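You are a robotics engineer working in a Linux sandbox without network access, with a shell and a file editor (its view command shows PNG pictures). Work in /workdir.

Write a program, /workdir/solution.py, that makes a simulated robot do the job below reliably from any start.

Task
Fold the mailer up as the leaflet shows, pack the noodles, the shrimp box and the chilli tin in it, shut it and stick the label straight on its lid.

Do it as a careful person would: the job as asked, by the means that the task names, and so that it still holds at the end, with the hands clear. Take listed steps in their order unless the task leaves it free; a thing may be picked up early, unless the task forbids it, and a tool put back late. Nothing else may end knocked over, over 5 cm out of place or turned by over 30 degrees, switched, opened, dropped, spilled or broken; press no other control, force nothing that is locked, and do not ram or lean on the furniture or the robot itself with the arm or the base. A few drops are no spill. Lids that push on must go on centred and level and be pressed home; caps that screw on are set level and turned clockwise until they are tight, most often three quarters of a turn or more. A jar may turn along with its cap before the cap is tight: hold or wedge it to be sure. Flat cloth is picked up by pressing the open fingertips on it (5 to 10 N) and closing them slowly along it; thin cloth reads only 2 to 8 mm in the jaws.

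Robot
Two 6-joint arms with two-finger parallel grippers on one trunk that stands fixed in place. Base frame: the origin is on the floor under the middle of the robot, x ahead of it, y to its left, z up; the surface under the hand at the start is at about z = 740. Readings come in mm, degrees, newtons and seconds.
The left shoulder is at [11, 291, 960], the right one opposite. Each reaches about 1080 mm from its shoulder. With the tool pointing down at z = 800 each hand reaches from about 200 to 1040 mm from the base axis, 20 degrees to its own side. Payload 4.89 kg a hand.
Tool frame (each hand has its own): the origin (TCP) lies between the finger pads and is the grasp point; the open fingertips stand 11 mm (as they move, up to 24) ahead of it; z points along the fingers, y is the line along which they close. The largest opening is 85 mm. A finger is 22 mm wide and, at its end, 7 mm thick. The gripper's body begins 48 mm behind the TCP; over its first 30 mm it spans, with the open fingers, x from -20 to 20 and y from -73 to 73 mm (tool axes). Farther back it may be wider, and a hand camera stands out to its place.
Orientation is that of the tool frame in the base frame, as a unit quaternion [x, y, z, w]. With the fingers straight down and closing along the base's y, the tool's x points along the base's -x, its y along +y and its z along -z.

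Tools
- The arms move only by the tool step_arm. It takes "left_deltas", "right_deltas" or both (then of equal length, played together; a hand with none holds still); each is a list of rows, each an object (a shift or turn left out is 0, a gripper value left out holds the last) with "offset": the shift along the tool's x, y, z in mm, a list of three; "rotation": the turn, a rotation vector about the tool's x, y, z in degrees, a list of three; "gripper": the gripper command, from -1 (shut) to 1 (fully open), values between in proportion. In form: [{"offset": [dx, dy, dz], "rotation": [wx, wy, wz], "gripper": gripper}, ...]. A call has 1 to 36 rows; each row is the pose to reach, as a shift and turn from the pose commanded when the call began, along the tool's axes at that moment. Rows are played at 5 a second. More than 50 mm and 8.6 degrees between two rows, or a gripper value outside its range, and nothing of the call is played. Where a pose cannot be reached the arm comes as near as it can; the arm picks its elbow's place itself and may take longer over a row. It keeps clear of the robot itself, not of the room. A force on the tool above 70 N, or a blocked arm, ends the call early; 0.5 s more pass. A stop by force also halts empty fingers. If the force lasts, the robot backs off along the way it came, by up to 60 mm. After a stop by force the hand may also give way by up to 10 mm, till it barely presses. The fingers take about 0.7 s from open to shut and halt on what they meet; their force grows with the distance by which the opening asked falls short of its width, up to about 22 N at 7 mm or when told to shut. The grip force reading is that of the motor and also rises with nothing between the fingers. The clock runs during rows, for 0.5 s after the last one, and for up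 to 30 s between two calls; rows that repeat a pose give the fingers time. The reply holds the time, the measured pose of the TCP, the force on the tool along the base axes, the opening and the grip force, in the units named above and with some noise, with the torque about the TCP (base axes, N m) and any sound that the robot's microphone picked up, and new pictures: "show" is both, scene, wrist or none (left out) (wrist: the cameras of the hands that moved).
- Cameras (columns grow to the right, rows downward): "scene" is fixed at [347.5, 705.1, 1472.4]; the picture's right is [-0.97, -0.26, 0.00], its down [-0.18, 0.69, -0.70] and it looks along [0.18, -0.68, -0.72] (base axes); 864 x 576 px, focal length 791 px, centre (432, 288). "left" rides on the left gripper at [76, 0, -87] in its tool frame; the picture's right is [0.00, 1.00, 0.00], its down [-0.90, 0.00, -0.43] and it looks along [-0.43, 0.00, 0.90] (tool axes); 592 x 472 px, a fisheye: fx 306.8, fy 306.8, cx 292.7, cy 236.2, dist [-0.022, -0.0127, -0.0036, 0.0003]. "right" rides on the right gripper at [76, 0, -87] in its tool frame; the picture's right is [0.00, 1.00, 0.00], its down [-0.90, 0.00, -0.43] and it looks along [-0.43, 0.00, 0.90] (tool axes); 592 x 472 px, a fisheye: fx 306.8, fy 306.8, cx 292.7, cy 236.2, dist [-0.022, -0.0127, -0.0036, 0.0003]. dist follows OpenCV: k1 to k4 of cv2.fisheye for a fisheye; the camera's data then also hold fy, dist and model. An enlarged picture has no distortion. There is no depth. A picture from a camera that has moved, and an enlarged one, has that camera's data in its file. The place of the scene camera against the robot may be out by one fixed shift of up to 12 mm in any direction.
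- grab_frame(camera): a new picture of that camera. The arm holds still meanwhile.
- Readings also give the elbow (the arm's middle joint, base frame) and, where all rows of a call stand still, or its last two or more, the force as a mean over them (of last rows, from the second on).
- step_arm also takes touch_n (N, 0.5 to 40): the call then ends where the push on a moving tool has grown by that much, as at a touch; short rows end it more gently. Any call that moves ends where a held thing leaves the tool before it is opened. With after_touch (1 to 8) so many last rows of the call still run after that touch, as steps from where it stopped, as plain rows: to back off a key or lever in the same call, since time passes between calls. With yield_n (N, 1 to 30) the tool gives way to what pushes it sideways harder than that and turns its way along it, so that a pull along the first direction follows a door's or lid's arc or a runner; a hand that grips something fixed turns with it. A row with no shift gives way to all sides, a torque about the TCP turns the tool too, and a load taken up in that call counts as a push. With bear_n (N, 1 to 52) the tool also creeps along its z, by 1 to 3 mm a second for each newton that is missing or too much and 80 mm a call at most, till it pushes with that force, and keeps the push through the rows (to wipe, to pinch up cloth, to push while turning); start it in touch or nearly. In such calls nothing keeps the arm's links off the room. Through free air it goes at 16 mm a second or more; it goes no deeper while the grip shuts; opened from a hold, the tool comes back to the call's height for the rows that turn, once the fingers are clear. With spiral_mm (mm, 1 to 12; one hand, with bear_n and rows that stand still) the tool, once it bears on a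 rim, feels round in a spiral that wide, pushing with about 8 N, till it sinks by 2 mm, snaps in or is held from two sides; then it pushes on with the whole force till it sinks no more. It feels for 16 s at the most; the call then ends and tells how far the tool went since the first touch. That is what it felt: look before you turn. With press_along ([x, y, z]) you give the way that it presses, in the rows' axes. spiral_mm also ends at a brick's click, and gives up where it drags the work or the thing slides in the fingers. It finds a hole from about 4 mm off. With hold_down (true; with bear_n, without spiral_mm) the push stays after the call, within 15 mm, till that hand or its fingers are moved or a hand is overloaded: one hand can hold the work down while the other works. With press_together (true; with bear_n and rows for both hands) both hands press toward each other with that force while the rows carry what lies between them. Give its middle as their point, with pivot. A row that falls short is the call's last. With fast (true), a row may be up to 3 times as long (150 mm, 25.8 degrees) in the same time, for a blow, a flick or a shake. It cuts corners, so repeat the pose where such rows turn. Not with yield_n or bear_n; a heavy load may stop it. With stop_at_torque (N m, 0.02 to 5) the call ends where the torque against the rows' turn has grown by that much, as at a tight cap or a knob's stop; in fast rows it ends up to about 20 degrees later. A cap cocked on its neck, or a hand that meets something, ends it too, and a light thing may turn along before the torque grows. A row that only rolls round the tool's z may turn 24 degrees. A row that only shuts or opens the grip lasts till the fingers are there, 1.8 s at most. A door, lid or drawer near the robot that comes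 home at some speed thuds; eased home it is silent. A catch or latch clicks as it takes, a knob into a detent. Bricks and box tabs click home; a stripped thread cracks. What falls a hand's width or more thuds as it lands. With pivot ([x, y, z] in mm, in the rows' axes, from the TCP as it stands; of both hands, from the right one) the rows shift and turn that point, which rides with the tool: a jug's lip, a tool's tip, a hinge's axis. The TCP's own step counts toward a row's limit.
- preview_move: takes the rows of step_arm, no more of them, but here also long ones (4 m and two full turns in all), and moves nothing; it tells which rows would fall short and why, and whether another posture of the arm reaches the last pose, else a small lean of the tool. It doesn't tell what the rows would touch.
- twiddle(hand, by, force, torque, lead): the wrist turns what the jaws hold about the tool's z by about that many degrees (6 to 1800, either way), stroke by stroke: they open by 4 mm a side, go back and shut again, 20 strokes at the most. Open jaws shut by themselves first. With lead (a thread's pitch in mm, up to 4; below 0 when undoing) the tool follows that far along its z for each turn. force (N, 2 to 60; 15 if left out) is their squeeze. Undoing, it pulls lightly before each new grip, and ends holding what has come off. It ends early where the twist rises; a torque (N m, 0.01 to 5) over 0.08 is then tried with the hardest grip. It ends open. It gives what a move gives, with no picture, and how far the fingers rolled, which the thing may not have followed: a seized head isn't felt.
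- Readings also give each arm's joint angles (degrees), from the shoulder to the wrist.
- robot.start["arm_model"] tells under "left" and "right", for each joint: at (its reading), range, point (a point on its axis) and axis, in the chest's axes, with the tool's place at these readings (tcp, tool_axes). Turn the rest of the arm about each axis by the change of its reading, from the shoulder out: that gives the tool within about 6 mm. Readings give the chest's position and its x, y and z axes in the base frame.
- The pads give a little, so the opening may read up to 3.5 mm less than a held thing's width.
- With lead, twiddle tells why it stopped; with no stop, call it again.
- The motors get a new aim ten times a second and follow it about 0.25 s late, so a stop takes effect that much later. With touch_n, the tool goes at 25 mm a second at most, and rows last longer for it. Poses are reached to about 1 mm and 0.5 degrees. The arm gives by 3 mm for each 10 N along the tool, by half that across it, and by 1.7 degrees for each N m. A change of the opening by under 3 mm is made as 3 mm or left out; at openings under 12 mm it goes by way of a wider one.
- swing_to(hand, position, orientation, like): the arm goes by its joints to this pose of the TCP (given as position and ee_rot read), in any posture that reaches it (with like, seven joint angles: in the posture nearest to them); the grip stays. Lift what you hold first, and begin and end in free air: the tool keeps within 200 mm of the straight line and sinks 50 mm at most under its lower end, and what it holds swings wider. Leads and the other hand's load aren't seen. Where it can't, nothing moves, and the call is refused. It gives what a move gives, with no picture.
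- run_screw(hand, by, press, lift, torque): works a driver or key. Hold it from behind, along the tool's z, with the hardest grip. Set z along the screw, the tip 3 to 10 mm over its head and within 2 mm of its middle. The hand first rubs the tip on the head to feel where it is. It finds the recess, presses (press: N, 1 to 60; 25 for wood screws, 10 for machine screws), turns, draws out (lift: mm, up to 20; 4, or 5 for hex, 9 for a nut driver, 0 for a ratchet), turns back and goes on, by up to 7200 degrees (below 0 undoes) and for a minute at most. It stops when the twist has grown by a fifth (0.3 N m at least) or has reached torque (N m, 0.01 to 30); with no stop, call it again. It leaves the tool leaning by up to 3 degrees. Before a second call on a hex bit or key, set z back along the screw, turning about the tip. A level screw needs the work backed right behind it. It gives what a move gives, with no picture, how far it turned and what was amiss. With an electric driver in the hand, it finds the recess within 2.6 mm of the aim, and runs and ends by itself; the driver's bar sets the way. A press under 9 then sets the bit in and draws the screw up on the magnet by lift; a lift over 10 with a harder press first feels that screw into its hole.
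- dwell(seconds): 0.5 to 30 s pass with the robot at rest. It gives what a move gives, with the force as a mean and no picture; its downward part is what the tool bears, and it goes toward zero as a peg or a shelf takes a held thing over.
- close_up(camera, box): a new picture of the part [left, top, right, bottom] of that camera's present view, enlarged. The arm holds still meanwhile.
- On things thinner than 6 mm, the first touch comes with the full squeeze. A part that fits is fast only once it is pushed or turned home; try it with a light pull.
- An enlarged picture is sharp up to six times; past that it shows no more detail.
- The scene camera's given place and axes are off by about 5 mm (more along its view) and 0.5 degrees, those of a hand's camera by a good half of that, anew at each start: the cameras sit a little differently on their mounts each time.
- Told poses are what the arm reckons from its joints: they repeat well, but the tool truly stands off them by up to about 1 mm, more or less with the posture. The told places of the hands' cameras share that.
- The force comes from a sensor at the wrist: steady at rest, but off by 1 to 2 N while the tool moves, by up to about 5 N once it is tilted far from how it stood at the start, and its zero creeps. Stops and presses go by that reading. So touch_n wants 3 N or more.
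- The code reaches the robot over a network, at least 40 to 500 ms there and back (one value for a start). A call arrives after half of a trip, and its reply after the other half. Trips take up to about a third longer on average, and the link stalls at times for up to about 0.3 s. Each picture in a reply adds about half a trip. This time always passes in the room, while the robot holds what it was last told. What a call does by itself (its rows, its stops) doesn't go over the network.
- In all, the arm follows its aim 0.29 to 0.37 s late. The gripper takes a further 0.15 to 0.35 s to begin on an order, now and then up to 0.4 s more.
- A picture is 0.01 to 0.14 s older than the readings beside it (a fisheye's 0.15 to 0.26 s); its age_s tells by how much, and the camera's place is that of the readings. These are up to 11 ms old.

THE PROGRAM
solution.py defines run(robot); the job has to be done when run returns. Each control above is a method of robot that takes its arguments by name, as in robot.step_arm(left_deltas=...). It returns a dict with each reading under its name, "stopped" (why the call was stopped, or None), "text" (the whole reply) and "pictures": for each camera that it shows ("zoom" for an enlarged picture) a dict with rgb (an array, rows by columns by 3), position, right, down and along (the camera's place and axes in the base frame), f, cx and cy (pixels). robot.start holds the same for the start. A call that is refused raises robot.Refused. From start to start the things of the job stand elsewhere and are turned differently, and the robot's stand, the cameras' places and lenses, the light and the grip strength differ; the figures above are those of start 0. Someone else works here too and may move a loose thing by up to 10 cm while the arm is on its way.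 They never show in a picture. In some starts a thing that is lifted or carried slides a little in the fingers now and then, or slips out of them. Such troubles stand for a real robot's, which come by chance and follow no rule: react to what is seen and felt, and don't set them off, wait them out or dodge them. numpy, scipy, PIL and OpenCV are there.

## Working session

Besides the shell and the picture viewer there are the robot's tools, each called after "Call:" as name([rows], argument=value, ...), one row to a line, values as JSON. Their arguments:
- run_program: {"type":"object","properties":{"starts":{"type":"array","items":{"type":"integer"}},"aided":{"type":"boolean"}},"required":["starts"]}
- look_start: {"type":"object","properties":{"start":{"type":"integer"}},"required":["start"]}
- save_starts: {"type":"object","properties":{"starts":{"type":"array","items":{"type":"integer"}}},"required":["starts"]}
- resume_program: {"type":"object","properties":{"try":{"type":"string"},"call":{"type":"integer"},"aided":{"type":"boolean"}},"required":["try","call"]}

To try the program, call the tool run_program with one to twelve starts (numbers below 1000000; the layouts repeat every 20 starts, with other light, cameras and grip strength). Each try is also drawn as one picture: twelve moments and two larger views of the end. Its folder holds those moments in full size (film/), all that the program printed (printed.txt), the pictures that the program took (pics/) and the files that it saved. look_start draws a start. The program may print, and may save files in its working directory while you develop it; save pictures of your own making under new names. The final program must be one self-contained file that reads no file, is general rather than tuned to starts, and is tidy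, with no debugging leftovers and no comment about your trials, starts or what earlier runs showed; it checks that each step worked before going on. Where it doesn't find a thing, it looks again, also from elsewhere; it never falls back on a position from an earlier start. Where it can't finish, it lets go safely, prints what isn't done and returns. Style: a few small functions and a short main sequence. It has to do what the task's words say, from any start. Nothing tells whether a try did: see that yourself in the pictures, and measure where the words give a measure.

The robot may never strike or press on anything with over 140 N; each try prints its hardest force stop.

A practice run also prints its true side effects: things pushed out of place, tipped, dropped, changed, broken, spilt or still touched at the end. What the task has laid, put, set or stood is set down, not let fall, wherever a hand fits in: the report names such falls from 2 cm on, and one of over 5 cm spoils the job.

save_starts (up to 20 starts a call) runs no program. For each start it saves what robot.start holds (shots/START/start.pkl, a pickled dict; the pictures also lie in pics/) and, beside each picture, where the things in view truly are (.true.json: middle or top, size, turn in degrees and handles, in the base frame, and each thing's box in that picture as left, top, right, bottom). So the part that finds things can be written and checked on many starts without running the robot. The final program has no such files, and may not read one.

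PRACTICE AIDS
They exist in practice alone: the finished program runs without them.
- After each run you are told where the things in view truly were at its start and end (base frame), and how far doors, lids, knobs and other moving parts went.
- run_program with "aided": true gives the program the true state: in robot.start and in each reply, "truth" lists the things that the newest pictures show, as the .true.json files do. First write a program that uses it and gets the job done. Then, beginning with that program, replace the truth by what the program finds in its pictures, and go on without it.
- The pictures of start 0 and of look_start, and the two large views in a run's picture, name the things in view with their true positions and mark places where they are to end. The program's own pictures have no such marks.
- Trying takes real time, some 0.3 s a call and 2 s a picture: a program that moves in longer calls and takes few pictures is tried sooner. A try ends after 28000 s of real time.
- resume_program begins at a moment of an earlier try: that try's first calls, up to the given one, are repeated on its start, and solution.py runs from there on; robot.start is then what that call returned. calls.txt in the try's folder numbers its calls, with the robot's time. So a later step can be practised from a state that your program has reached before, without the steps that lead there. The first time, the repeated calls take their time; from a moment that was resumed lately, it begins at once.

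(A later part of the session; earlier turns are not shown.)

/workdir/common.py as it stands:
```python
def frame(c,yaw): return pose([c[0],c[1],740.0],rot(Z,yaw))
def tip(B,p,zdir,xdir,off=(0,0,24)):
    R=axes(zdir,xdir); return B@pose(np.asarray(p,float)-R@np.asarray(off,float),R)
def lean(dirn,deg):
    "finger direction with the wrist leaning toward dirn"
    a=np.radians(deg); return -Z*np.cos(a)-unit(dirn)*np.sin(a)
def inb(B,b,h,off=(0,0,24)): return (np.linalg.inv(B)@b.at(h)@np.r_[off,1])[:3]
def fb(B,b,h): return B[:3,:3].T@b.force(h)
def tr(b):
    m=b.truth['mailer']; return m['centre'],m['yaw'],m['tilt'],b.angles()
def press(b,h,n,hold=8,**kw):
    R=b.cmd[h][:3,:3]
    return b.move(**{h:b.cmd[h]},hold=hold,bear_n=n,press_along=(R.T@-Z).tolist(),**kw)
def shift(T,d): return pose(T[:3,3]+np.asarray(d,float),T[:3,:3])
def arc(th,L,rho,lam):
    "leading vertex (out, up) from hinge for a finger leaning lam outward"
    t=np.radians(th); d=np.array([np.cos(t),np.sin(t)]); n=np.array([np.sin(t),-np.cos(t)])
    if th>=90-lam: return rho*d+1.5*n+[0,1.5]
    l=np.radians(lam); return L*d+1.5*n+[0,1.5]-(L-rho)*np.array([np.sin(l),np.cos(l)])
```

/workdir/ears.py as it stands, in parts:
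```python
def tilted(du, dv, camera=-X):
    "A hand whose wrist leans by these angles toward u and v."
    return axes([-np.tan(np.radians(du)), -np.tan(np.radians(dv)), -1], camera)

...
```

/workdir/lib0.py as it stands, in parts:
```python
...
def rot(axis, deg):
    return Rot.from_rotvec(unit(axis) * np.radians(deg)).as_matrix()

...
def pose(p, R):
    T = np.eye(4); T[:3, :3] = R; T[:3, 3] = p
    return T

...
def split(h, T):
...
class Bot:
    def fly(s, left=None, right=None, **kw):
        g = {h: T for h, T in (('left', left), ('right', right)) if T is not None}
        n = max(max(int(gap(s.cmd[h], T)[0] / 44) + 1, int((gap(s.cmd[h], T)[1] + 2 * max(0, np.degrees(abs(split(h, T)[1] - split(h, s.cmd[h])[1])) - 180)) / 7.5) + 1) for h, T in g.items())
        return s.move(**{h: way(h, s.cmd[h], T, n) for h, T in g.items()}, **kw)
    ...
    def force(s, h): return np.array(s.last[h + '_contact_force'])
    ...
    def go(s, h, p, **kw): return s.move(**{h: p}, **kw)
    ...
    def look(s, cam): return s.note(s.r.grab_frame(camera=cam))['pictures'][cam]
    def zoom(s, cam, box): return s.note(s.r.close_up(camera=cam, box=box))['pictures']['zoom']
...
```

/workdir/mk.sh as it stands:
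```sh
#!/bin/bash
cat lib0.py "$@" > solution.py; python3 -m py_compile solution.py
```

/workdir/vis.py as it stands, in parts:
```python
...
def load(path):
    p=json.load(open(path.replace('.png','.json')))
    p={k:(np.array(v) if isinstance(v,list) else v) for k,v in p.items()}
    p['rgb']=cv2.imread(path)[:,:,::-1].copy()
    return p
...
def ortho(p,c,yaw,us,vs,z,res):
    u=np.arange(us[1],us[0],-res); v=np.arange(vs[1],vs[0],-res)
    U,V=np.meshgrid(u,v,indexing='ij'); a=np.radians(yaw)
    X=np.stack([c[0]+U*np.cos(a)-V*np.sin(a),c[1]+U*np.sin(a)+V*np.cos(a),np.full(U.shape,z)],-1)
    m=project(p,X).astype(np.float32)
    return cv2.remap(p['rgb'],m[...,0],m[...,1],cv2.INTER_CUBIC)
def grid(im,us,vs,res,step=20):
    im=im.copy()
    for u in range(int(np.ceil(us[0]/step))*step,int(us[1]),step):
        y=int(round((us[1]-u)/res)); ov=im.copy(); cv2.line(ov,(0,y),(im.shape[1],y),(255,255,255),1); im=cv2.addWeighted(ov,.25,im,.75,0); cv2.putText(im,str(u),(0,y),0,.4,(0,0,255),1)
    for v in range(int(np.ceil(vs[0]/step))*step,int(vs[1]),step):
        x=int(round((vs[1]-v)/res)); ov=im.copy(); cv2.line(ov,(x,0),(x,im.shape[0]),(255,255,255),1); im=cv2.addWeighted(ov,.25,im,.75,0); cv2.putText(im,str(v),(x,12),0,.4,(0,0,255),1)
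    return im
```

Call:
resume_program(try="038_start0", call=299, aided=true)

```text
start 0: the program ran to its end; ended at 523 s after 10 calls; force stops 0; side effects: kit noodles was dropped, not set down; noodles was let fall 6 cm into its place; picture: runs/039_start0/film.png
truly, at the start (base frame, mm): mailer middle [443.0, -2.0, 741.0], turned -93.0 degrees; noodles middle [568.0, -365.0, 758.0], turned -83.0 degrees; mailer inside top [447.0, -2.0, 743.0], turned -93.0 degrees; shrimp box middle [480.0, -368.0, 758.0], turned -88.0 degrees; chilli tin middle [393.0, -381.0, 758.0], turned -85.0 degrees; label middle [519.0, 289.0, 815.0], turned -57.0 degrees; mailer left lid wing middle [644.0, 101.0, 741.0], turned to 0.0 degrees (shut 90.0, open 0.0); mailer lid middle [637.0, -14.0, 741.0], turned to -0.0 degrees (shut 90.0, open 0.0); mailer tuck flap middle [730.0, -19.0, 741.0], turned to -0.0 degrees (shut 90.0, open 0.0); mailer left back ear middle [547.0, 115.0, 741.0], turned to 0.0 degrees (shut 90.0, open 0.0); mailer back wall middle [541.0, -8.0, 741.0], turned to -0.0 degrees (shut 90.0, open 0.0); mailer right lid wing middle [630.0, -128.0, 741.0], turned to 0.0 degrees (shut 90.0, open 0.0); goods board middle [480.0, -373.0, 745.0], turned -85.0 degrees; mailer right back ear middle [532.0, -130.0, 741.0], turned to 0.0 degrees (shut 90.0, open 0.0); mailer left outer wall middle [451.0, 133.0, 741.0], turned to 0.0 degrees (shut 90.0, open 0.0); mailer left wall top middle [453.0, 172.0, 741.0], turned to 0.0 degrees (shut 90.0, open 0.0)
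truly, at the end (base frame, mm): mailer middle [440.0, -17.0, 741.0], turned -91.0 degrees; noodles middle [566.0, -365.0, 758.0], turned -84.0 degrees; shrimp box middle [480.0, -368.0, 758.0], turned -88.0 degrees; chilli tin middle [393.0, -381.0, 758.0], turned -85.0 degrees; label middle [519.0, 289.0, 815.0], turned -57.0 degrees; mailer right wall top middle [439.0, -112.0, 814.0], turned to 91.4 degrees (shut 90.0, open 0.0); mailer right outer wall middle [439.0, -115.0, 778.0], turned to 89.6 degrees (shut 90.0, open 0.0); mailer right lid wing middle [441.0, -102.0, 785.0], turned to 94.6 degrees (shut 90.0, open 0.0); mailer right inner wall middle [440.0, -108.0, 778.0], turned to 88.0 degrees (shut 90.0, open 0.0); mailer left wall top middle [441.0, 78.0, 814.0], turned to 91.4 degrees (shut 90.0, open 0.0); mailer left outer wall middle [441.0, 82.0, 778.0], turned to 89.6 degrees (shut 90.0, open 0.0); label feeder middle [549.0, 310.0, 777.0], turned -57.0 degrees; mailer left inner wall middle [441.0, 75.0, 778.0], turned to 88.0 degrees (shut 90.0, open 0.0); mailer left lid wing middle [443.0, 68.0, 785.0], turned to 95.0 degrees (shut 90.0, open 0.0); mailer lid middle [441.0, -17.0, 812.0], turned to 91.4 degrees (shut 90.0, open 0.0); mailer tuck flap middle [382.0, -16.0, 777.0], turned to 88.2 degrees (shut 90.0, open 0.0)
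truly, parts that move: mailer left lid wing turns from 90 (shut) to 0 (open) degrees: 0 at the start, 0 to 95.1 on the way, 95 at the end; mailer lid turns from 90 (shut) to 0 (open) degrees: -0 at the start, -0 to 91.5 on the way, 91.4 at the end; mailer tuck flap turns from 90 (shut) to 0 (open) degrees: -0 at the start, -0 to 115 on the way, 88.2 at the end; mailer left back ear turns from 90 (shut) to 0 (open) degrees: 0 at the start, 0 to 89.6 on the way, 89.6 at the end; mailer back wall turns from 90 (shut) to 0 (open) degrees: -0 at the start, -0 to 91 on the way, 90.8 at the end; mailer right lid wing turns from 90 (shut) to 0 (open) degrees: 0 at the start, 0 to 94.6 on the way, 94.6 at the end; mailer right back ear turns from 90 (shut) to 0 (open) degrees: 0 at the start, 0 to 90 on the way, 89.6 at the end; mailer left outer wall turns from 90 (shut) to 0 (open) degrees: 0 at the start, 0 to 89.6 on the way, 89.6 at the end
  stopped: stopped in row 3 (right hand): the held thing left the tool; the commanded pose is now the
[[ -0.8  -0.5  -0.2 509. ]
 [ -0.5   0.8  -0.2 282.5]
 [  0.3  -0.   -1.  900. ]]
[[ -0.1   0.7   0.7 461.6]
 [ -0.1  -0.8   0.6 244.5]
 [  1.   -0.    0.2 794.8]]
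[[  0.1   0.9  -0.4 532.7]
 [ -0.1   0.4   0.9 185.5]
 [  1.    0.    0.1 812.1]]
[{'name': 'label', 'centre': [519.0, 289.0, 815.0], 'size': [92.0, 92.0, 0.0], 'yaw': -57.0, 'tilt': 0, 'foot_top_z': [814.0, 816.0]}, {'name': 'label feeder', 'centre': [549.0, 310.0, 777.0], 'size': [120.0, 118.0, 75.0], 'yaw': -57.0, 'tilt': 0, 'foot_top_z': [740.0, 815.0]}]
end L [-0.6  2.5  2. ] R [-0.8  0.6 -0.1] {'right lid wing': 94.6, 'left lid wing': 95.0} [440.0, -17.0, 741.0] -91.0 0
```

```bash
cd /workdir; ls runs/039_start0/pics/*.png; cat > mont.py <<'E'
import sys,cv2,numpy as np
out,cols,w=sys.argv[1],int(sys.argv[2]),int(sys.argv[3])
ims=[cv2.imread(f) for f in sys.argv[4:]]
ims=[cv2.resize(i,(w,int(w*i.shape[0]/i.shape[1])),interpolation=cv2.INTER_AREA) for i in ims]
H=max(i.shape[0] for i in ims); ims=[cv2.copyMakeBorder(i,0,H-i.shape[0],0,0,0) for i in ims]
while len(ims)%cols: ims.append(ims[0]*0)
cv2.imwrite(out,np.vstack([np.hstack(ims[i:i+cols]) for i in range(0,len(ims),cols)]))
E
python3 mont.py tmp/a.png 3 500 runs/039_start0/pics/*_left.png runs/039_start0/pics/*zoom.png $(ls runs/039_start0/pics/*scene.png | tail -1)
```

```text
runs/039_start0/pics/353_left.png
runs/039_start0/pics/357_left.png
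runs/039_start0/pics/358_zoom.png
runs/039_start0/pics/360_left.png
runs/039_start0/pics/361_zoom.png
runs/039_start0/pics/362_zoom.png
runs/039_start0/pics/363_scene.png
```

View /workdir/tmp/a.png

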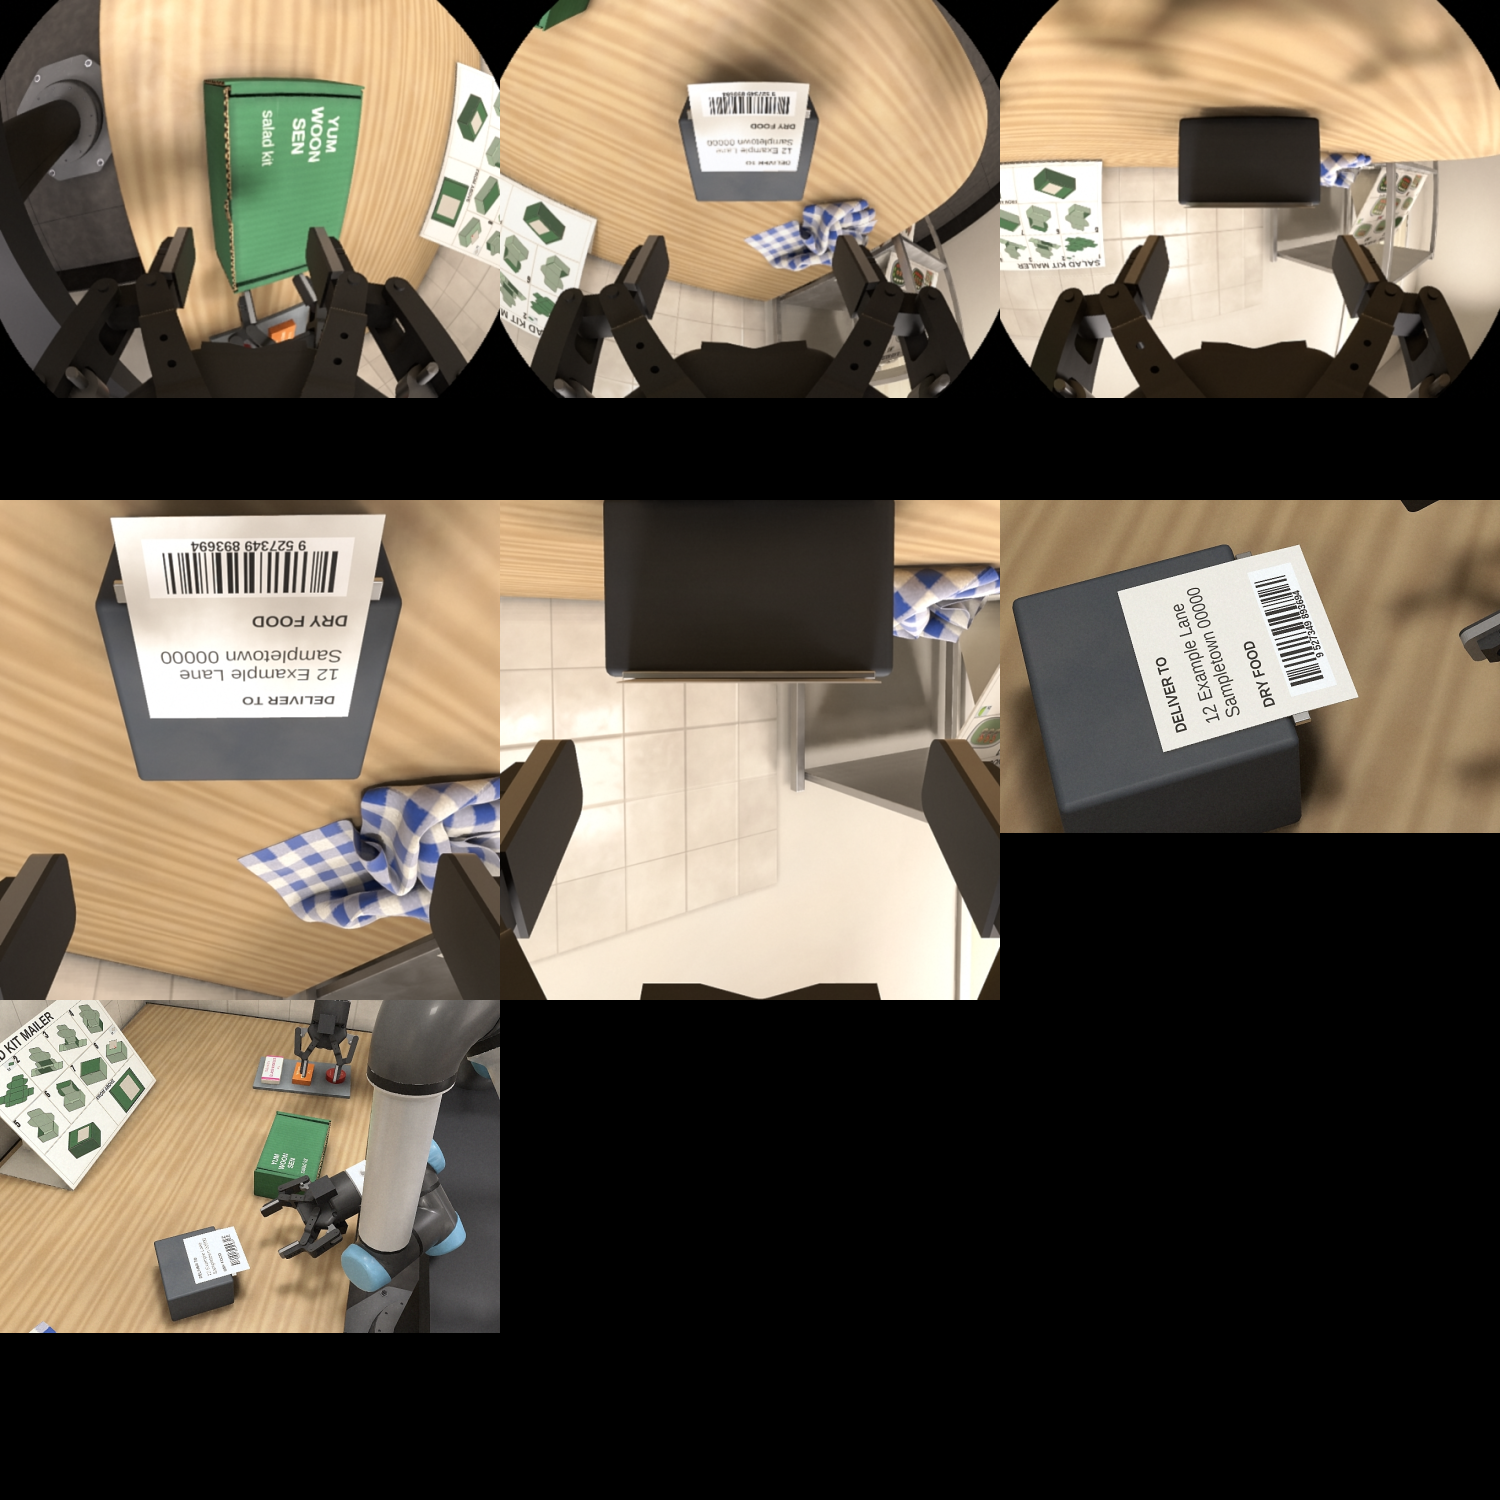

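```bash
cd /workdir; cat > label.py <<'E'
def label_grip(dip):
    "The left hand, dipped by this angle, with its tips at the origin."
    R = tilted(dip - 90, 0, Y)
    return pose(-24 * R[:, 2], R)
E
cat > exp.py <<'E'
def lab(b,t):
    b.truth={}; b.look('scene'); b.look('left'); l=b.truth.get('label'); print(t,b.last['left_grip_width'],b.force('left'),l and (l['centre'],l['yaw'],l['tilt'],l['foot_top_z'],l['size']),[x for x in b.last['text'].split('\n') if 'heard' in x])
def run(robot):
    b=Bot(robot); B=frame((440,-17.3),-1)
    L=pose([519,289,815],rot(Z,-57+90))
    at=lambda u,z,dip=40: L@shift(label_grip(dip),(u,0,z))
    b.go('left',shift(b.cmd['left'],(0,0,80)))
    b.fly(left=at(-80,30),grip=30)
    b.go('left',[at(-50,8),at(-33,0.5)],step=15); lab(b,'at'); b.zoom('scene',[300,370,460,530])
    b.go('left',at(-33,0.5),grip=0,hold=3); lab(b,'pinched'); b.zoom('scene',[300,370,460,530])
    for s in (20,45,70,95,130):
        b.go('left',at(-33+min(s,85)*.23,s*.64),step=5); lab(b,s)
    b.zoom('scene',[280,330,480,530])
E
./mk.sh common.py model.py ears.py side.py lid.py label.py exp.py
```

```text
(no output)
```

Call:
resume_program(try="039_start0", call=309, aided=true)

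```text
start 0: the program ran to its end; ended at 547 s after 26 calls; force stops 0; side effects: kit noodles was dropped, not set down; noodles was let fall 6 cm into its place; picture: runs/040_start0/film.png
truly, at the start (base frame, mm): mailer middle [443.0, -2.0, 741.0], turned -93.0 degrees; noodles middle [568.0, -365.0, 758.0], turned -83.0 degrees; mailer inside top [447.0, -2.0, 743.0], turned -93.0 degrees; shrimp box middle [480.0, -368.0, 758.0], turned -88.0 degrees; chilli tin middle [393.0, -381.0, 758.0], turned -85.0 degrees; label middle [519.0, 289.0, 815.0], turned -57.0 degrees; mailer left lid wing middle [644.0, 101.0, 741.0], turned to 0.0 degrees (shut 90.0, open 0.0); mailer lid middle [637.0, -14.0, 741.0], turned to -0.0 degrees (shut 90.0, open 0.0); mailer tuck flap middle [730.0, -19.0, 741.0], turned to -0.0 degrees (shut 90.0, open 0.0); mailer left back ear middle [547.0, 115.0, 741.0], turned to 0.0 degrees (shut 90.0, open 0.0); mailer back wall middle [541.0, -8.0, 741.0], turned to -0.0 degrees (shut 90.0, open 0.0); mailer right lid wing middle [630.0, -128.0, 741.0], turned to 0.0 degrees (shut 90.0, open 0.0); goods board middle [480.0, -373.0, 745.0], turned -85.0 degrees; mailer right back ear middle [532.0, -130.0, 741.0], turned to 0.0 degrees (shut 90.0, open 0.0); mailer left outer wall middle [451.0, 133.0, 741.0], turned to 0.0 degrees (shut 90.0, open 0.0); mailer left wall top middle [453.0, 172.0, 741.0], turned to 0.0 degrees (shut 90.0, open 0.0)
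truly, at the end (base frame, mm): mailer middle [440.0, -17.0, 741.0], turned -91.0 degrees; noodles middle [566.0, -365.0, 758.0], turned -84.0 degrees; shrimp box middle [480.0, -368.0, 758.0], turned -88.0 degrees; chilli tin middle [393.0, -381.0, 758.0], turned -85.0 degrees; label middle [495.0, 273.0, 815.0], turned -56.0 degrees; mailer right wall top middle [439.0, -112.0, 814.0], turned to 91.4 degrees (shut 90.0, open 0.0); label feeder middle [525.0, 294.0, 777.0], turned -56.0 degrees; mailer right outer wall middle [439.0, -115.0, 778.0], turned to 89.6 degrees (shut 90.0, open 0.0); mailer right lid wing middle [441.0, -102.0, 785.0], turned to 94.6 degrees (shut 90.0, open 0.0); mailer right inner wall middle [440.0, -108.0, 778.0], turned to 88.0 degrees (shut 90.0, open 0.0); mailer lid middle [441.0, -17.0, 812.0], turned to 91.4 degrees (shut 90.0, open 0.0); mailer front wall middle [378.0, -16.0, 778.0], turned to 89.4 degrees (shut 90.0, open 0.0); mailer back wall middle [501.0, -17.0, 778.0], turned to 90.8 degrees (shut 90.0, open 0.0); mailer left wall top middle [441.0, 78.0, 814.0], turned to 91.4 degrees (shut 90.0, open 0.0); mailer left outer wall middle [441.0, 82.0, 778.0], turned to 89.6 degrees (shut 90.0, open 0.0); mailer left inner wall middle [441.0, 75.0, 778.0], turned to 88.0 degrees (shut 90.0, open 0.0)
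truly, parts that move: mailer left lid wing turns from 90 (shut) to 0 (open) degrees: 0 at the start, 0 to 95 on the way, 95 at the end; mailer lid turns from 90 (shut) to 0 (open) degrees: -0 at the start, -0 to 91.4 on the way, 91.4 at the end; mailer tuck flap turns from 90 (shut) to 0 (open) degrees: -0 at the start, -0 to 88.2 on the way, 88.2 at the end; mailer left back ear turns from 90 (shut) to 0 (open) degrees: 0 at the start, 0 to 0 on the way, 0 at the end; mailer back wall turns from 90 (shut) to 0 (open) degrees: -0 at the start, -0 to 90.8 on the way, 90.8 at the end; mailer right lid wing turns from 90 (shut) to 0 (open) degrees: 0 at the start, 0 to 94.6 on the way, 94.6 at the end; mailer right back ear turns from 90 (shut) to 0 (open) degrees: 0 at the start, 0 to 0 on the way, 0 at the end; mailer left outer wall turns from 90 (shut) to 0 (open) degrees: 0 at the start, 0 to 89.6 on the way, 89.6 at the end
at 30.4 [-0.8  1.3  0.8] ([519.0, 289.0, 815.0], -57.0, 0, [814.0, 816.0], [92.0, 92.0, 0.0]) []
pinched 4.0 [-0.6  2.7 10.6] ([519.0, 289.0, 821.0], -57.0, 0, [814.0, 827.0], [92.0, 92.0, 0.0]) []
20 0.4 [-2.1  4.4 -2.6] ([519.0, 289.0, 825.0], -57.0, 0, [814.0, 836.0], [92.0, 92.0, 0.0]) []
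45 1.6 [  2.    3.4 -12.5] ([523.0, 292.0, 835.0], -56.0, 6, [820.0, 850.0], [92.0, 92.0, 0.0]) []
70 2.4 [  1.1   3.1 -12.7] ([527.0, 294.0, 845.0], -56.0, 14, [825.0, 866.0], [92.0, 92.0, 0.0]) []
95 2.8 [ -0.4   3.6 -11.3] ([520.0, 290.0, 853.0], -56.0, 19, [828.0, 879.0], [92.0, 92.0, 0.0]) []
  stopped: stopped in row 2 (left hand): the held thing left the tool; the commanded pose is now the 
130 0.0 [-0.8  1.6  1. ] ([495.0, 273.0, 815.0], -56.0, 0, [814.0, 816.0], [92.0, 92.0, 0.0]) []
```

```bash
cd /workdir; P=runs/040_start0/pics; ls $P/*.png | tr '\n' ' '; python3 - <<'E'
import cv2,glob,numpy as np
P='/workdir/runs/040_start0/pics/'
L=sorted(glob.glob(P+'*_left.png'))[-7:]; S=sorted(glob.glob(P+'*_scene.png'))[-7:]
rows=[]
for i in (1,2,3,5):
    l=cv2.imread(L[i])[40:440,96:496]; s=cv2.resize(cv2.imread(S[i])[330:560,240:470],(400,400),interpolation=cv2.INTER_CUBIC); rows.append(np.vstack([l,s]))
cv2.imwrite('/workdir/tmp/a.png',np.hstack(rows))
E
```

```text
runs/040_start0/pics/365_scene.png runs/040_start0/pics/369_scene.png runs/040_start0/pics/370_left.png runs/040_start0/pics/371_zoom.png runs/040_start0/pics/373_scene.png runs/040_start0/pics/374_left.png runs/040_start0/pics/375_zoom.png runs/040_start0/pics/377_scene.png runs/040_start0/pics/378_left.png runs/040_start0/pics/380_scene.png runs/040_start0/pics/381_left.png runs/040_start0/pics/383_scene.png runs/040_start0/pics/384_left.png runs/040_start0/pics/386_scene.png runs/040_start0/pics/387_left.png runs/040_start0/pics/389_scene.png runs/040_start0/pics/390_left.png runs/040_start0/pics/391_zoom.png 
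```

View /workdir/tmp/a.png

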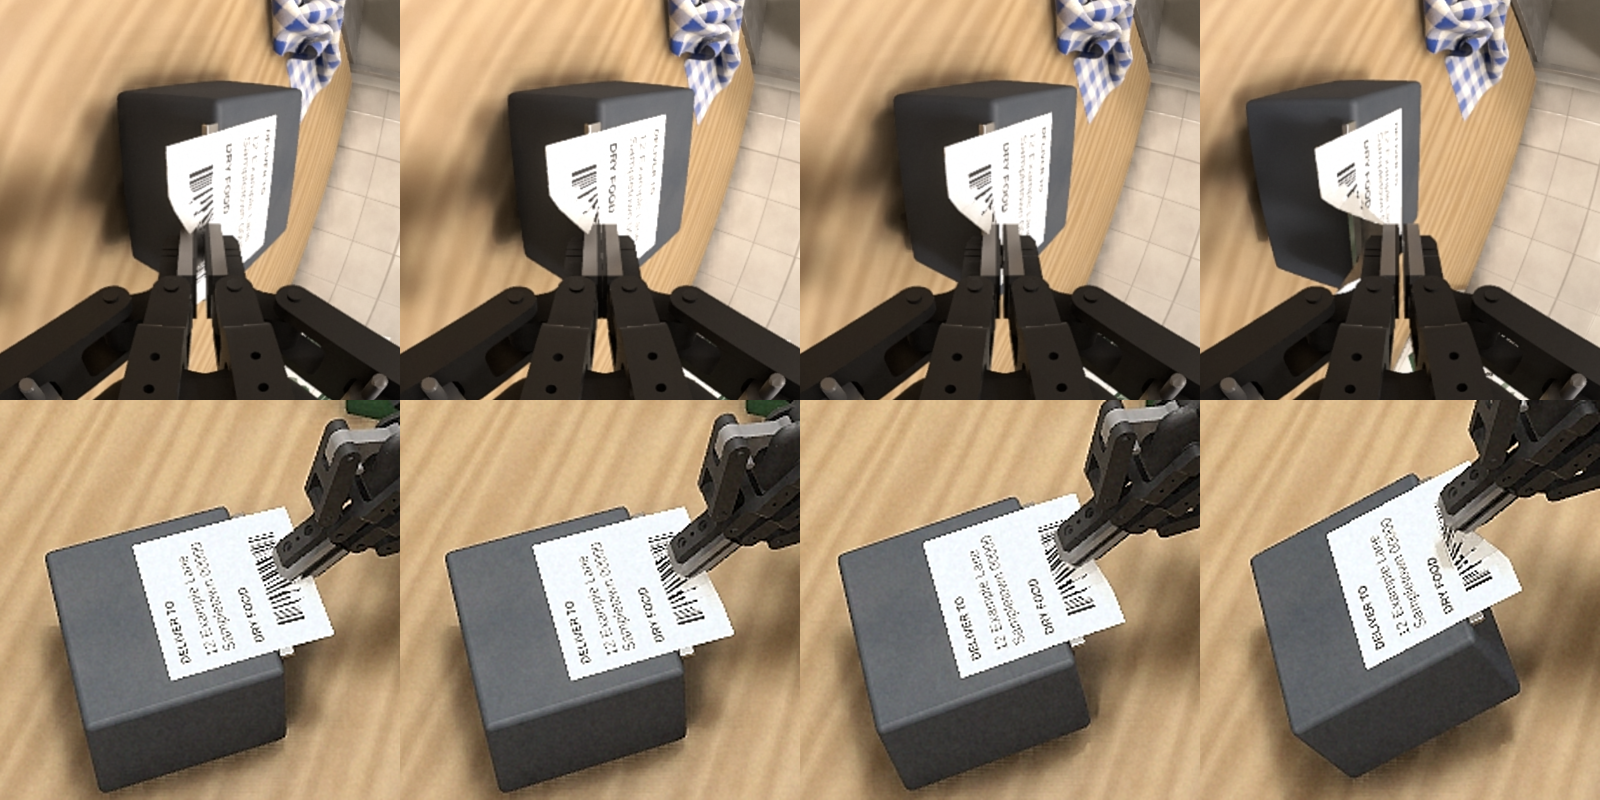

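```bash
cd /workdir
cat > exp.py <<'E'
def lab(b,t):
    b.truth={}; b.look('scene'); b.look('left'); l=b.truth.get('label'); f=b.truth.get('label feeder'); print(t,b.last['left_grip_width'],rot(Z,-33)@(b.force('left')-F0[0]),l and (l['centre'],l['yaw'],l['tilt'],l['foot_top_z'],l['size']),f and (f['centre'],f['tilt']))
F0=[0]
def run(robot):
    b=Bot(robot); B=frame((440,-17.3),-1)
    L=pose([519,289,815],rot(Z,-57+90))
    at=lambda u,z,dip=25: L@shift(label_grip(dip),(u,0,z))
    b.go('left',shift(b.cmd['left'],(0,0,80)))
    b.fly(left=at(-80,30),grip=24)
    b.go('left',[at(-50,8),at(-32,0.5)],step=15,hold=2); F0[0]=b.force('left'); lab(b,'at')
    b.go('left',at(-32,0.5),grip=0,hold=3); lab(b,'pinched')
    for s in (2,4,7,10,15,25,45,80,110):
        b.go('left',at(-32-s,0.5+s*.1),step=4); lab(b,s)
    b.zoom('scene',[300,330,530,560])
E
./mk.sh common.py model.py ears.py side.py lid.py label.py exp.py
```

```text
(no output)
```

Call:
resume_program(try="039_start0", call=309, aided=true)

```text
start 0: the program ran to its end; ended at 557 s after 36 calls; force stops 0; side effects: kit noodles was dropped, not set down; noodles was let fall 6 cm into its place; picture: runs/041_start0/film.png
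truly, at the start (base frame, mm): mailer middle [443.0, -2.0, 741.0], turned -93.0 degrees; noodles middle [568.0, -365.0, 758.0], turned -83.0 degrees; mailer inside top [447.0, -2.0, 743.0], turned -93.0 degrees; shrimp box middle [480.0, -368.0, 758.0], turned -88.0 degrees; chilli tin middle [393.0, -381.0, 758.0], turned -85.0 degrees; label middle [519.0, 289.0, 815.0], turned -57.0 degrees; mailer left lid wing middle [644.0, 101.0, 741.0], turned to 0.0 degrees (shut 90.0, open 0.0); mailer lid middle [637.0, -14.0, 741.0], turned to -0.0 degrees (shut 90.0, open 0.0); mailer tuck flap middle [730.0, -19.0, 741.0], turned to -0.0 degrees (shut 90.0, open 0.0); mailer left back ear middle [547.0, 115.0, 741.0], turned to 0.0 degrees (shut 90.0, open 0.0); mailer back wall middle [541.0, -8.0, 741.0], turned to -0.0 degrees (shut 90.0, open 0.0); mailer right lid wing middle [630.0, -128.0, 741.0], turned to 0.0 degrees (shut 90.0, open 0.0); goods board middle [480.0, -373.0, 745.0], turned -85.0 degrees; mailer right back ear middle [532.0, -130.0, 741.0], turned to 0.0 degrees (shut 90.0, open 0.0); mailer left outer wall middle [451.0, 133.0, 741.0], turned to 0.0 degrees (shut 90.0, open 0.0); mailer left wall top middle [453.0, 172.0, 741.0], turned to 0.0 degrees (shut 90.0, open 0.0)
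truly, at the end (base frame, mm): mailer middle [440.0, -17.0, 741.0], turned -91.0 degrees; noodles middle [566.0, -365.0, 758.0], turned -84.0 degrees; shrimp box middle [480.0, -368.0, 758.0], turned -88.0 degrees; chilli tin middle [393.0, -381.0, 758.0], turned -85.0 degrees; label middle [487.0, 264.0, 815.0], turned -61.0 degrees; mailer right wall top middle [439.0, -112.0, 814.0], turned to 91.4 degrees (shut 90.0, open 0.0); mailer left wall top middle [441.0, 78.0, 814.0], turned to 91.4 degrees (shut 90.0, open 0.0); mailer right outer wall middle [439.0, -115.0, 778.0], turned to 89.6 degrees (shut 90.0, open 0.0); mailer right lid wing middle [441.0, -102.0, 785.0], turned to 94.6 degrees (shut 90.0, open 0.0); mailer right inner wall middle [440.0, -108.0, 778.0], turned to 88.0 degrees (shut 90.0, open 0.0); mailer left outer wall middle [441.0, 82.0, 778.0], turned to 89.6 degrees (shut 90.0, open 0.0); mailer left inner wall middle [441.0, 75.0, 778.0], turned to 88.0 degrees (shut 90.0, open 0.0); mailer left lid wing middle [443.0, 68.0, 785.0], turned to 95.0 degrees (shut 90.0, open 0.0); label feeder middle [519.0, 282.0, 777.0], turned -61.0 degrees; mailer lid middle [441.0, -17.0, 812.0], turned to 91.4 degrees (shut 90.0, open 0.0); mailer tuck flap middle [382.0, -16.0, 777.0], turned to 88.2 degrees (shut 90.0, open 0.0)
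truly, parts that move: mailer left lid wing turns from 90 (shut) to 0 (open) degrees: 0 at the start, 0 to 95 on the way, 95 at the end; mailer lid turns from 90 (shut) to 0 (open) degrees: -0 at the start, -0 to 91.4 on the way, 91.4 at the end; mailer tuck flap turns from 90 (shut) to 0 (open) degrees: -0 at the start, -0 to 88.2 on the way, 88.2 at the end; mailer left back ear turns from 90 (shut) to 0 (open) degrees: 0 at the start, 0 to 0 on the way, 0 at the end; mailer back wall turns from 90 (shut) to 0 (open) degrees: -0 at the start, -0 to -0 on the way, -0 at the end; mailer right lid wing turns from 90 (shut) to 0 (open) degrees: 0 at the start, 0 to 94.6 on the way, 94.6 at the end; mailer right back ear turns from 90 (shut) to 0 (open) degrees: 0 at the start, 0 to 0 on the way, 0 at the end; mailer left outer wall turns from 90 (shut) to 0 (open) degrees: 0 at the start, 0 to 89.6 on the way, 89.6 at the end
at 24.4 [0. 0. 0.] ([519.0, 289.0, 815.0], -57.0, 0, [814.0, 816.0], [92.0, 92.0, 0.0]) ([549.0, 310.0, 777.0], 0)
pinched 2.4 [ 1.3 -1.2 10. ] ([519.0, 289.0, 819.0], -57.0, 0, [814.0, 824.0], [92.0, 92.0, 0.0]) ([549.0, 310.0, 777.0], 0)
2 2.4 [ 8.  -0.2  6.9] ([519.0, 289.0, 819.0], -57.0, 0, [814.0, 823.0], [92.0, 92.0, 0.0]) ([549.0, 310.0, 777.0], 0)
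4 2.8 [13.7 -2.7  5.7] ([518.0, 289.0, 818.0], -57.0, 0, [814.0, 823.0], [92.0, 92.0, 0.0]) ([549.0, 310.0, 777.0], 0)
7 2.4 [16.  -2.7  4.3] ([517.0, 288.0, 818.0], -57.0, 1, [813.0, 823.0], [92.0, 92.0, 0.0]) ([549.0, 309.0, 779.0], 1)
10 2.4 [15.9 -1.7  3.5] ([517.0, 288.0, 817.0], -57.0, 2, [813.0, 822.0], [92.0, 92.0, 0.0]) ([548.0, 309.0, 779.0], 2)
15 2.4 [15.6 -0.5  2.2] ([515.0, 287.0, 816.0], -57.0, 3, [812.0, 821.0], [92.0, 92.0, 0.0]) ([547.0, 308.0, 780.0], 3)
25 1.6 [10.6 -0.3  0.1] ([509.0, 280.0, 817.0], -60.0, 0, [814.0, 820.0], [92.0, 92.0, 0.0]) ([541.0, 299.0, 777.0], 0)
45 0.8 [10.3 -1.7 -1.4] ([495.0, 269.0, 817.0], -61.0, 0, [814.0, 821.0], [92.0, 92.0, 0.0]) ([527.0, 287.0, 777.0], 0)
  stopped: stopped in row 6 (left hand): the held thing left the tool; the commanded pose is now the 
80 0.0 [ 0.6 -0.6 -0.4] ([487.0, 264.0, 815.0], -61.0, 0, [814.0, 816.0], [92.0, 92.0, 0.0]) ([519.0, 282.0, 777.0], 0)
110 0.0 [ 1.2 -0.7 -0.4] ([487.0, 264.0, 815.0], -61.0, 0, [814.0, 816.0], [92.0, 92.0, 0.0]) ([519.0, 282.0, 777.0], 0)
```

```bash
cd /workdir; python3 - <<'E'
import vis,cv2,numpy as np
P='runs/039_start0/pics/'
o=[]
for f in ('358_zoom.png','362_zoom.png'):
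    p=vis.load(P+f); us,vs=(-70,110),(-75,75)
    o.append(vis.grid(vis.ortho(p,(519,289),33,us,vs,815,0.25),us,vs,0.25,10)[:,:,::-1])
z=cv2.imread(P+'361_zoom.png')[150:280,100:500]; z=cv2.resize(z,None,fx=3,fy=3,interpolation=cv2.INTER_CUBIC)
z=np.clip((z/255.)**.6*255,0,255).astype(np.uint8)
cv2.imwrite('tmp/a.png',np.vstack([np.hstack(o),z]))
E
```

```text
(no output)
```

View /workdir/tmp/a.png

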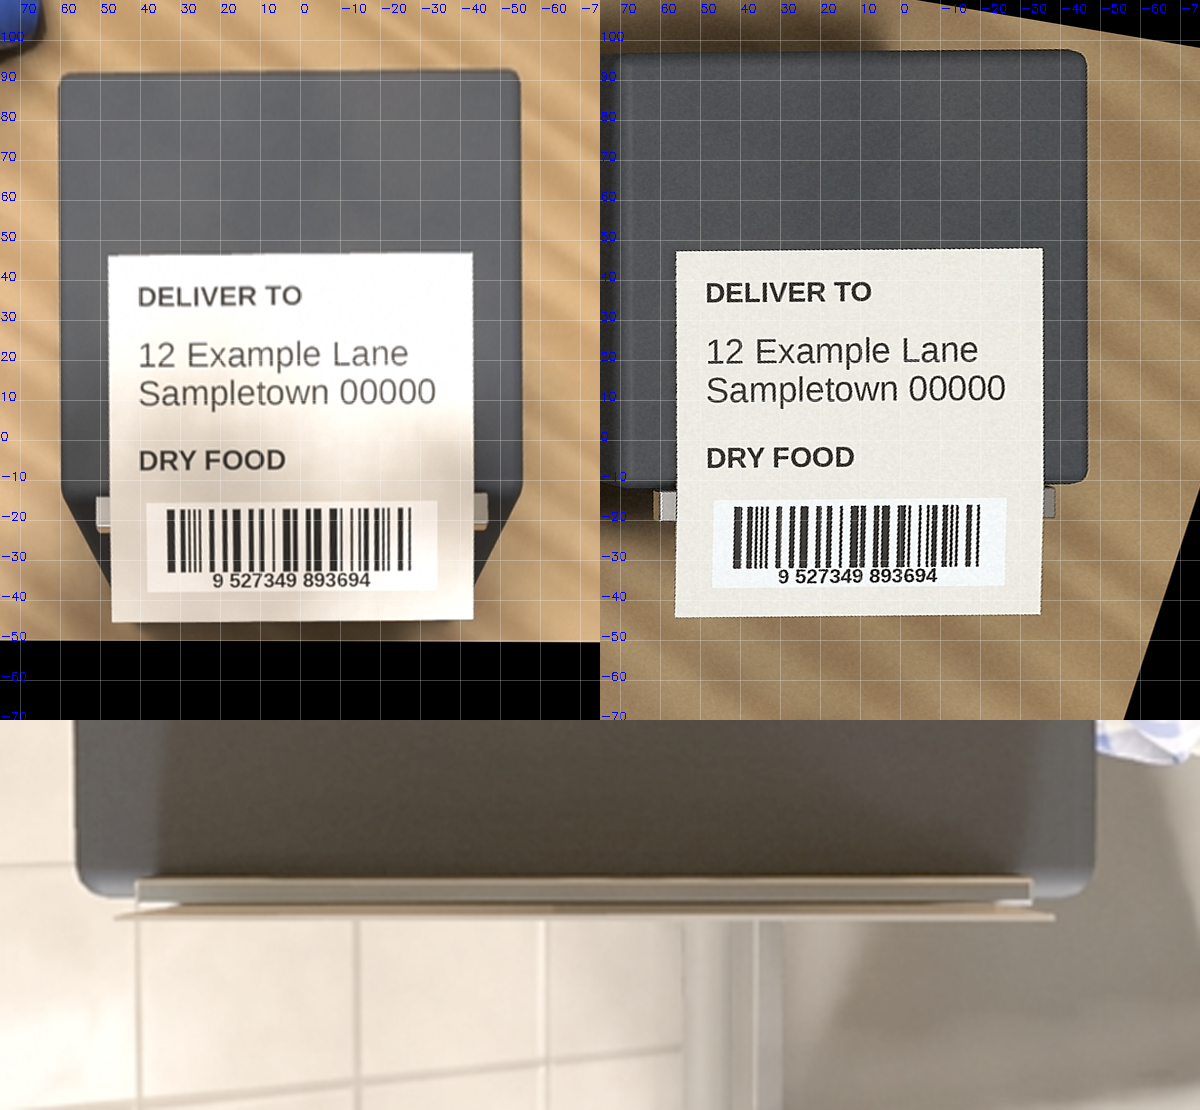

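```bash
cd /workdir
cat > exp.py <<'E'
def lab(b,t):
    b.truth={}; b.look('scene'); b.look('left'); l=b.truth.get('label'); f=b.truth.get('label feeder'); print(t,b.last['left_grip_width'],rot(Z,-33)@(b.force('left')-F0[0]),l and (l['centre'],l['yaw'],l['tilt'],l['foot_top_z']),f and (f['centre'],f['tilt']))
F0=[0]
def run(robot):
    b=Bot(robot); B=frame((440,-17.3),-1)
    L=pose([519,289,815],rot(Z,-57+90))
    def at(r,dip,s=0):
        G=label_grip(dip); return L@shift(G,np.array([-23+s,0,s])-r*G[:3,2])
    b.go('left',shift(b.cmd['left'],(0,0,80)))
    b.fly(left=shift(at(60,30),(0,0,10)),grip=30)
    b.go('left',[at(30,30),at(7,30)],step=15,hold=2); F0[0]=b.force('left'); lab(b,'at')
    b.go('left',at(7,30),grip=0,hold=3); lab(b,'pinched')
    for d in (60,90):
        b.go('left',[at(7,x) for x in (d-22,d-15,d-7,d)]); lab(b,d)
    for s in (2,5,10,20,25,30,45,52,70,80,100):
        b.go('left',at(7,90,s),step=4); lab(b,s)
    b.zoom('scene',[280,300,510,530])
E
./mk.sh common.py model.py ears.py side.py lid.py label.py exp.py
```

```text
(no output)
```

Call:
resume_program(try="039_start0", call=309, aided=true)

```text
start 0: the program ran to its end; ended at 567 s after 48 calls; force stops 0; side effects: kit noodles was dropped, not set down; noodles was let fall 6 cm into its place; picture: runs/042_start0/film.png
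truly, at the start (base frame, mm): mailer middle [443.0, -2.0, 741.0], turned -93.0 degrees; noodles middle [568.0, -365.0, 758.0], turned -83.0 degrees; mailer inside top [447.0, -2.0, 743.0], turned -93.0 degrees; shrimp box middle [480.0, -368.0, 758.0], turned -88.0 degrees; chilli tin middle [393.0, -381.0, 758.0], turned -85.0 degrees; label middle [519.0, 289.0, 815.0], turned -57.0 degrees; mailer left lid wing middle [644.0, 101.0, 741.0], turned to 0.0 degrees (shut 90.0, open 0.0); mailer lid middle [637.0, -14.0, 741.0], turned to -0.0 degrees (shut 90.0, open 0.0); mailer tuck flap middle [730.0, -19.0, 741.0], turned to -0.0 degrees (shut 90.0, open 0.0); mailer left back ear middle [547.0, 115.0, 741.0], turned to 0.0 degrees (shut 90.0, open 0.0); mailer back wall middle [541.0, -8.0, 741.0], turned to -0.0 degrees (shut 90.0, open 0.0); mailer right lid wing middle [630.0, -128.0, 741.0], turned to 0.0 degrees (shut 90.0, open 0.0); goods board middle [480.0, -373.0, 745.0], turned -85.0 degrees; mailer right back ear middle [532.0, -130.0, 741.0], turned to 0.0 degrees (shut 90.0, open 0.0); mailer left outer wall middle [451.0, 133.0, 741.0], turned to 0.0 degrees (shut 90.0, open 0.0); mailer left wall top middle [453.0, 172.0, 741.0], turned to 0.0 degrees (shut 90.0, open 0.0)
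truly, at the end (base frame, mm): mailer middle [440.0, -17.0, 741.0], turned -91.0 degrees; noodles middle [566.0, -365.0, 758.0], turned -84.0 degrees; shrimp box middle [480.0, -368.0, 758.0], turned -88.0 degrees; chilli tin middle [393.0, -381.0, 758.0], turned -85.0 degrees; label middle [518.0, 289.0, 815.0], turned -57.0 degrees; mailer right wall top middle [439.0, -112.0, 814.0], turned to 91.4 degrees (shut 90.0, open 0.0); mailer right outer wall middle [439.0, -115.0, 778.0], turned to 89.6 degrees (shut 90.0, open 0.0); mailer right lid wing middle [441.0, -102.0, 785.0], turned to 94.6 degrees (shut 90.0, open 0.0); mailer right inner wall middle [440.0, -108.0, 778.0], turned to 88.0 degrees (shut 90.0, open 0.0); label feeder middle [549.0, 310.0, 777.0], turned -57.0 degrees; mailer lid middle [441.0, -17.0, 812.0], turned to 91.4 degrees (shut 90.0, open 0.0); mailer front wall middle [378.0, -16.0, 778.0], turned to 89.4 degrees (shut 90.0, open 0.0); mailer back wall middle [501.0, -17.0, 778.0], turned to 90.8 degrees (shut 90.0, open 0.0); goods board middle [480.0, -373.0, 745.0], turned -85.0 degrees; mailer left wall top middle [441.0, 78.0, 814.0], turned to 91.4 degrees (shut 90.0, open 0.0); mailer left lid wing middle [443.0, 68.0, 785.0], turned to 95.0 degrees (shut 90.0, open 0.0)
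truly, parts that move: mailer left lid wing turns from 90 (shut) to 0 (open) degrees: 0 at the start, 0 to 95 on the way, 95 at the end; mailer lid turns from 90 (shut) to 0 (open) degrees: -0 at the start, -0 to 91.4 on the way, 91.4 at the end; mailer tuck flap turns from 90 (shut) to 0 (open) degrees: -0 at the start, -0 to 88.2 on the way, 88.2 at the end; mailer left back ear turns from 90 (shut) to 0 (open) degrees: 0 at the start, 0 to 0 on the way, 0 at the end; mailer back wall turns from 90 (shut) to 0 (open) degrees: -0 at the start, -0 to 90.8 on the way, 90.8 at the end; mailer right lid wing turns from 90 (shut) to 0 (open) degrees: 0 at the start, 0 to 94.6 on the way, 94.6 at the end; mailer right back ear turns from 90 (shut) to 0 (open) degrees: 0 at the start, 0 to 0 on the way, 0 at the end; mailer left outer wall turns from 90 (shut) to 0 (open) degrees: 0 at the start, 0 to 89.6 on the way, 89.6 at the end
at 30.4 [0. 0. 0.] ([519.0, 289.0, 815.0], -57.0, 0, [814.0, 816.0]) ([549.0, 310.0, 777.0], 0)
pinched 0.8 [5.7 0.3 6.2] ([519.0, 289.0, 822.0], -57.0, 0, [814.0, 830.0]) ([549.0, 310.0, 777.0], 0)
60 1.2 [ 7.6 -2.1  7.7] ([519.0, 289.0, 827.0], -57.0, 0, [814.0, 841.0]) ([549.0, 310.0, 777.0], 0)
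90 1.6 [13.2 -3.1  4.1] ([518.0, 289.0, 830.0], -57.0, 0, [814.0, 846.0]) ([549.0, 310.0, 777.0], 0)
2 0.8 [13.3 -3.4 -3. ] ([518.0, 289.0, 830.0], -57.0, 0, [814.0, 846.0]) ([549.0, 310.0, 777.0], 0)
5 0.4 [ 6.  -1.5 -5.1] ([518.0, 289.0, 830.0], -57.0, 0, [814.0, 846.0]) ([549.0, 310.0, 777.0], 0)
10 0.4 [-5.2 -2.6 -7.3] ([518.0, 289.0, 830.0], -57.0, 0, [814.0, 846.0]) ([549.0, 310.0, 777.0], 0)
20 2.4 [-7.6 -2.7 -7.8] ([520.0, 290.0, 832.0], -57.0, 1, [816.0, 848.0]) ([550.0, 310.0, 779.0], 1)
25 0.4 [-4.6 -2.1 -9.7] ([518.0, 289.0, 815.0], -57.0, 0, [814.0, 816.0]) ([549.0, 310.0, 777.0], 0)
  stopped: stopped in row 1 (left hand): the held thing left the tool; the commanded pose is now the 
30 0.0 [-0.5 -2.2 -1.9] ([518.0, 289.0, 815.0], -57.0, 0, [814.0, 816.0]) ([549.0, 310.0, 777.0], 0)
45 0.0 [-0.4 -1.9 -2.2] ([518.0, 289.0, 815.0], -57.0, 0, [814.0, 816.0]) ([549.0, 310.0, 777.0], 0)
52 0.0 [-0.1 -1.8 -2.3] ([518.0, 289.0, 815.0], -57.0, 0, [814.0, 816.0]) ([549.0, 310.0, 777.0], 0)
70 0.0 [-0.1 -1.8 -1.8] ([518.0, 289.0, 815.0], -57.0, 0, [814.0, 816.0]) ([549.0, 310.0, 777.0], 0)
80 0.0 [-0.2 -2.1 -2.2] ([518.0, 289.0, 815.0], -57.0, 0, [814.0, 816.0]) ([549.0, 310.0, 777.0], 0)
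100 0.0 [ 0.1 -2.2 -2.4] ([518.0, 289.0, 815.0], -57.0, 0, [814.0, 816.0]) ([549.0, 310.0, 777.0], 0)
```

```bash
cd /workdir; python3 - <<'E'
import cv2,glob,numpy as np
P='/workdir/runs/042_start0/pics/'
L=sorted(glob.glob(P+'*_left.png'))[-15:]; S=sorted(glob.glob(P+'*_scene.png'))[-15:]
rows=[]
for i in (1,2,3,7):
    l=cv2.resize(cv2.imread(L[i])[90:350,166:426],(400,400),interpolation=cv2.INTER_CUBIC); s=cv2.resize(cv2.imread(S[i])[340:520,300:480],(400,400),interpolation=cv2.INTER_CUBIC); rows.append(np.vstack([l,s]))
cv2.imwrite('/workdir/tmp/a.png',np.hstack(rows))
E
```

```text
(no output)
```

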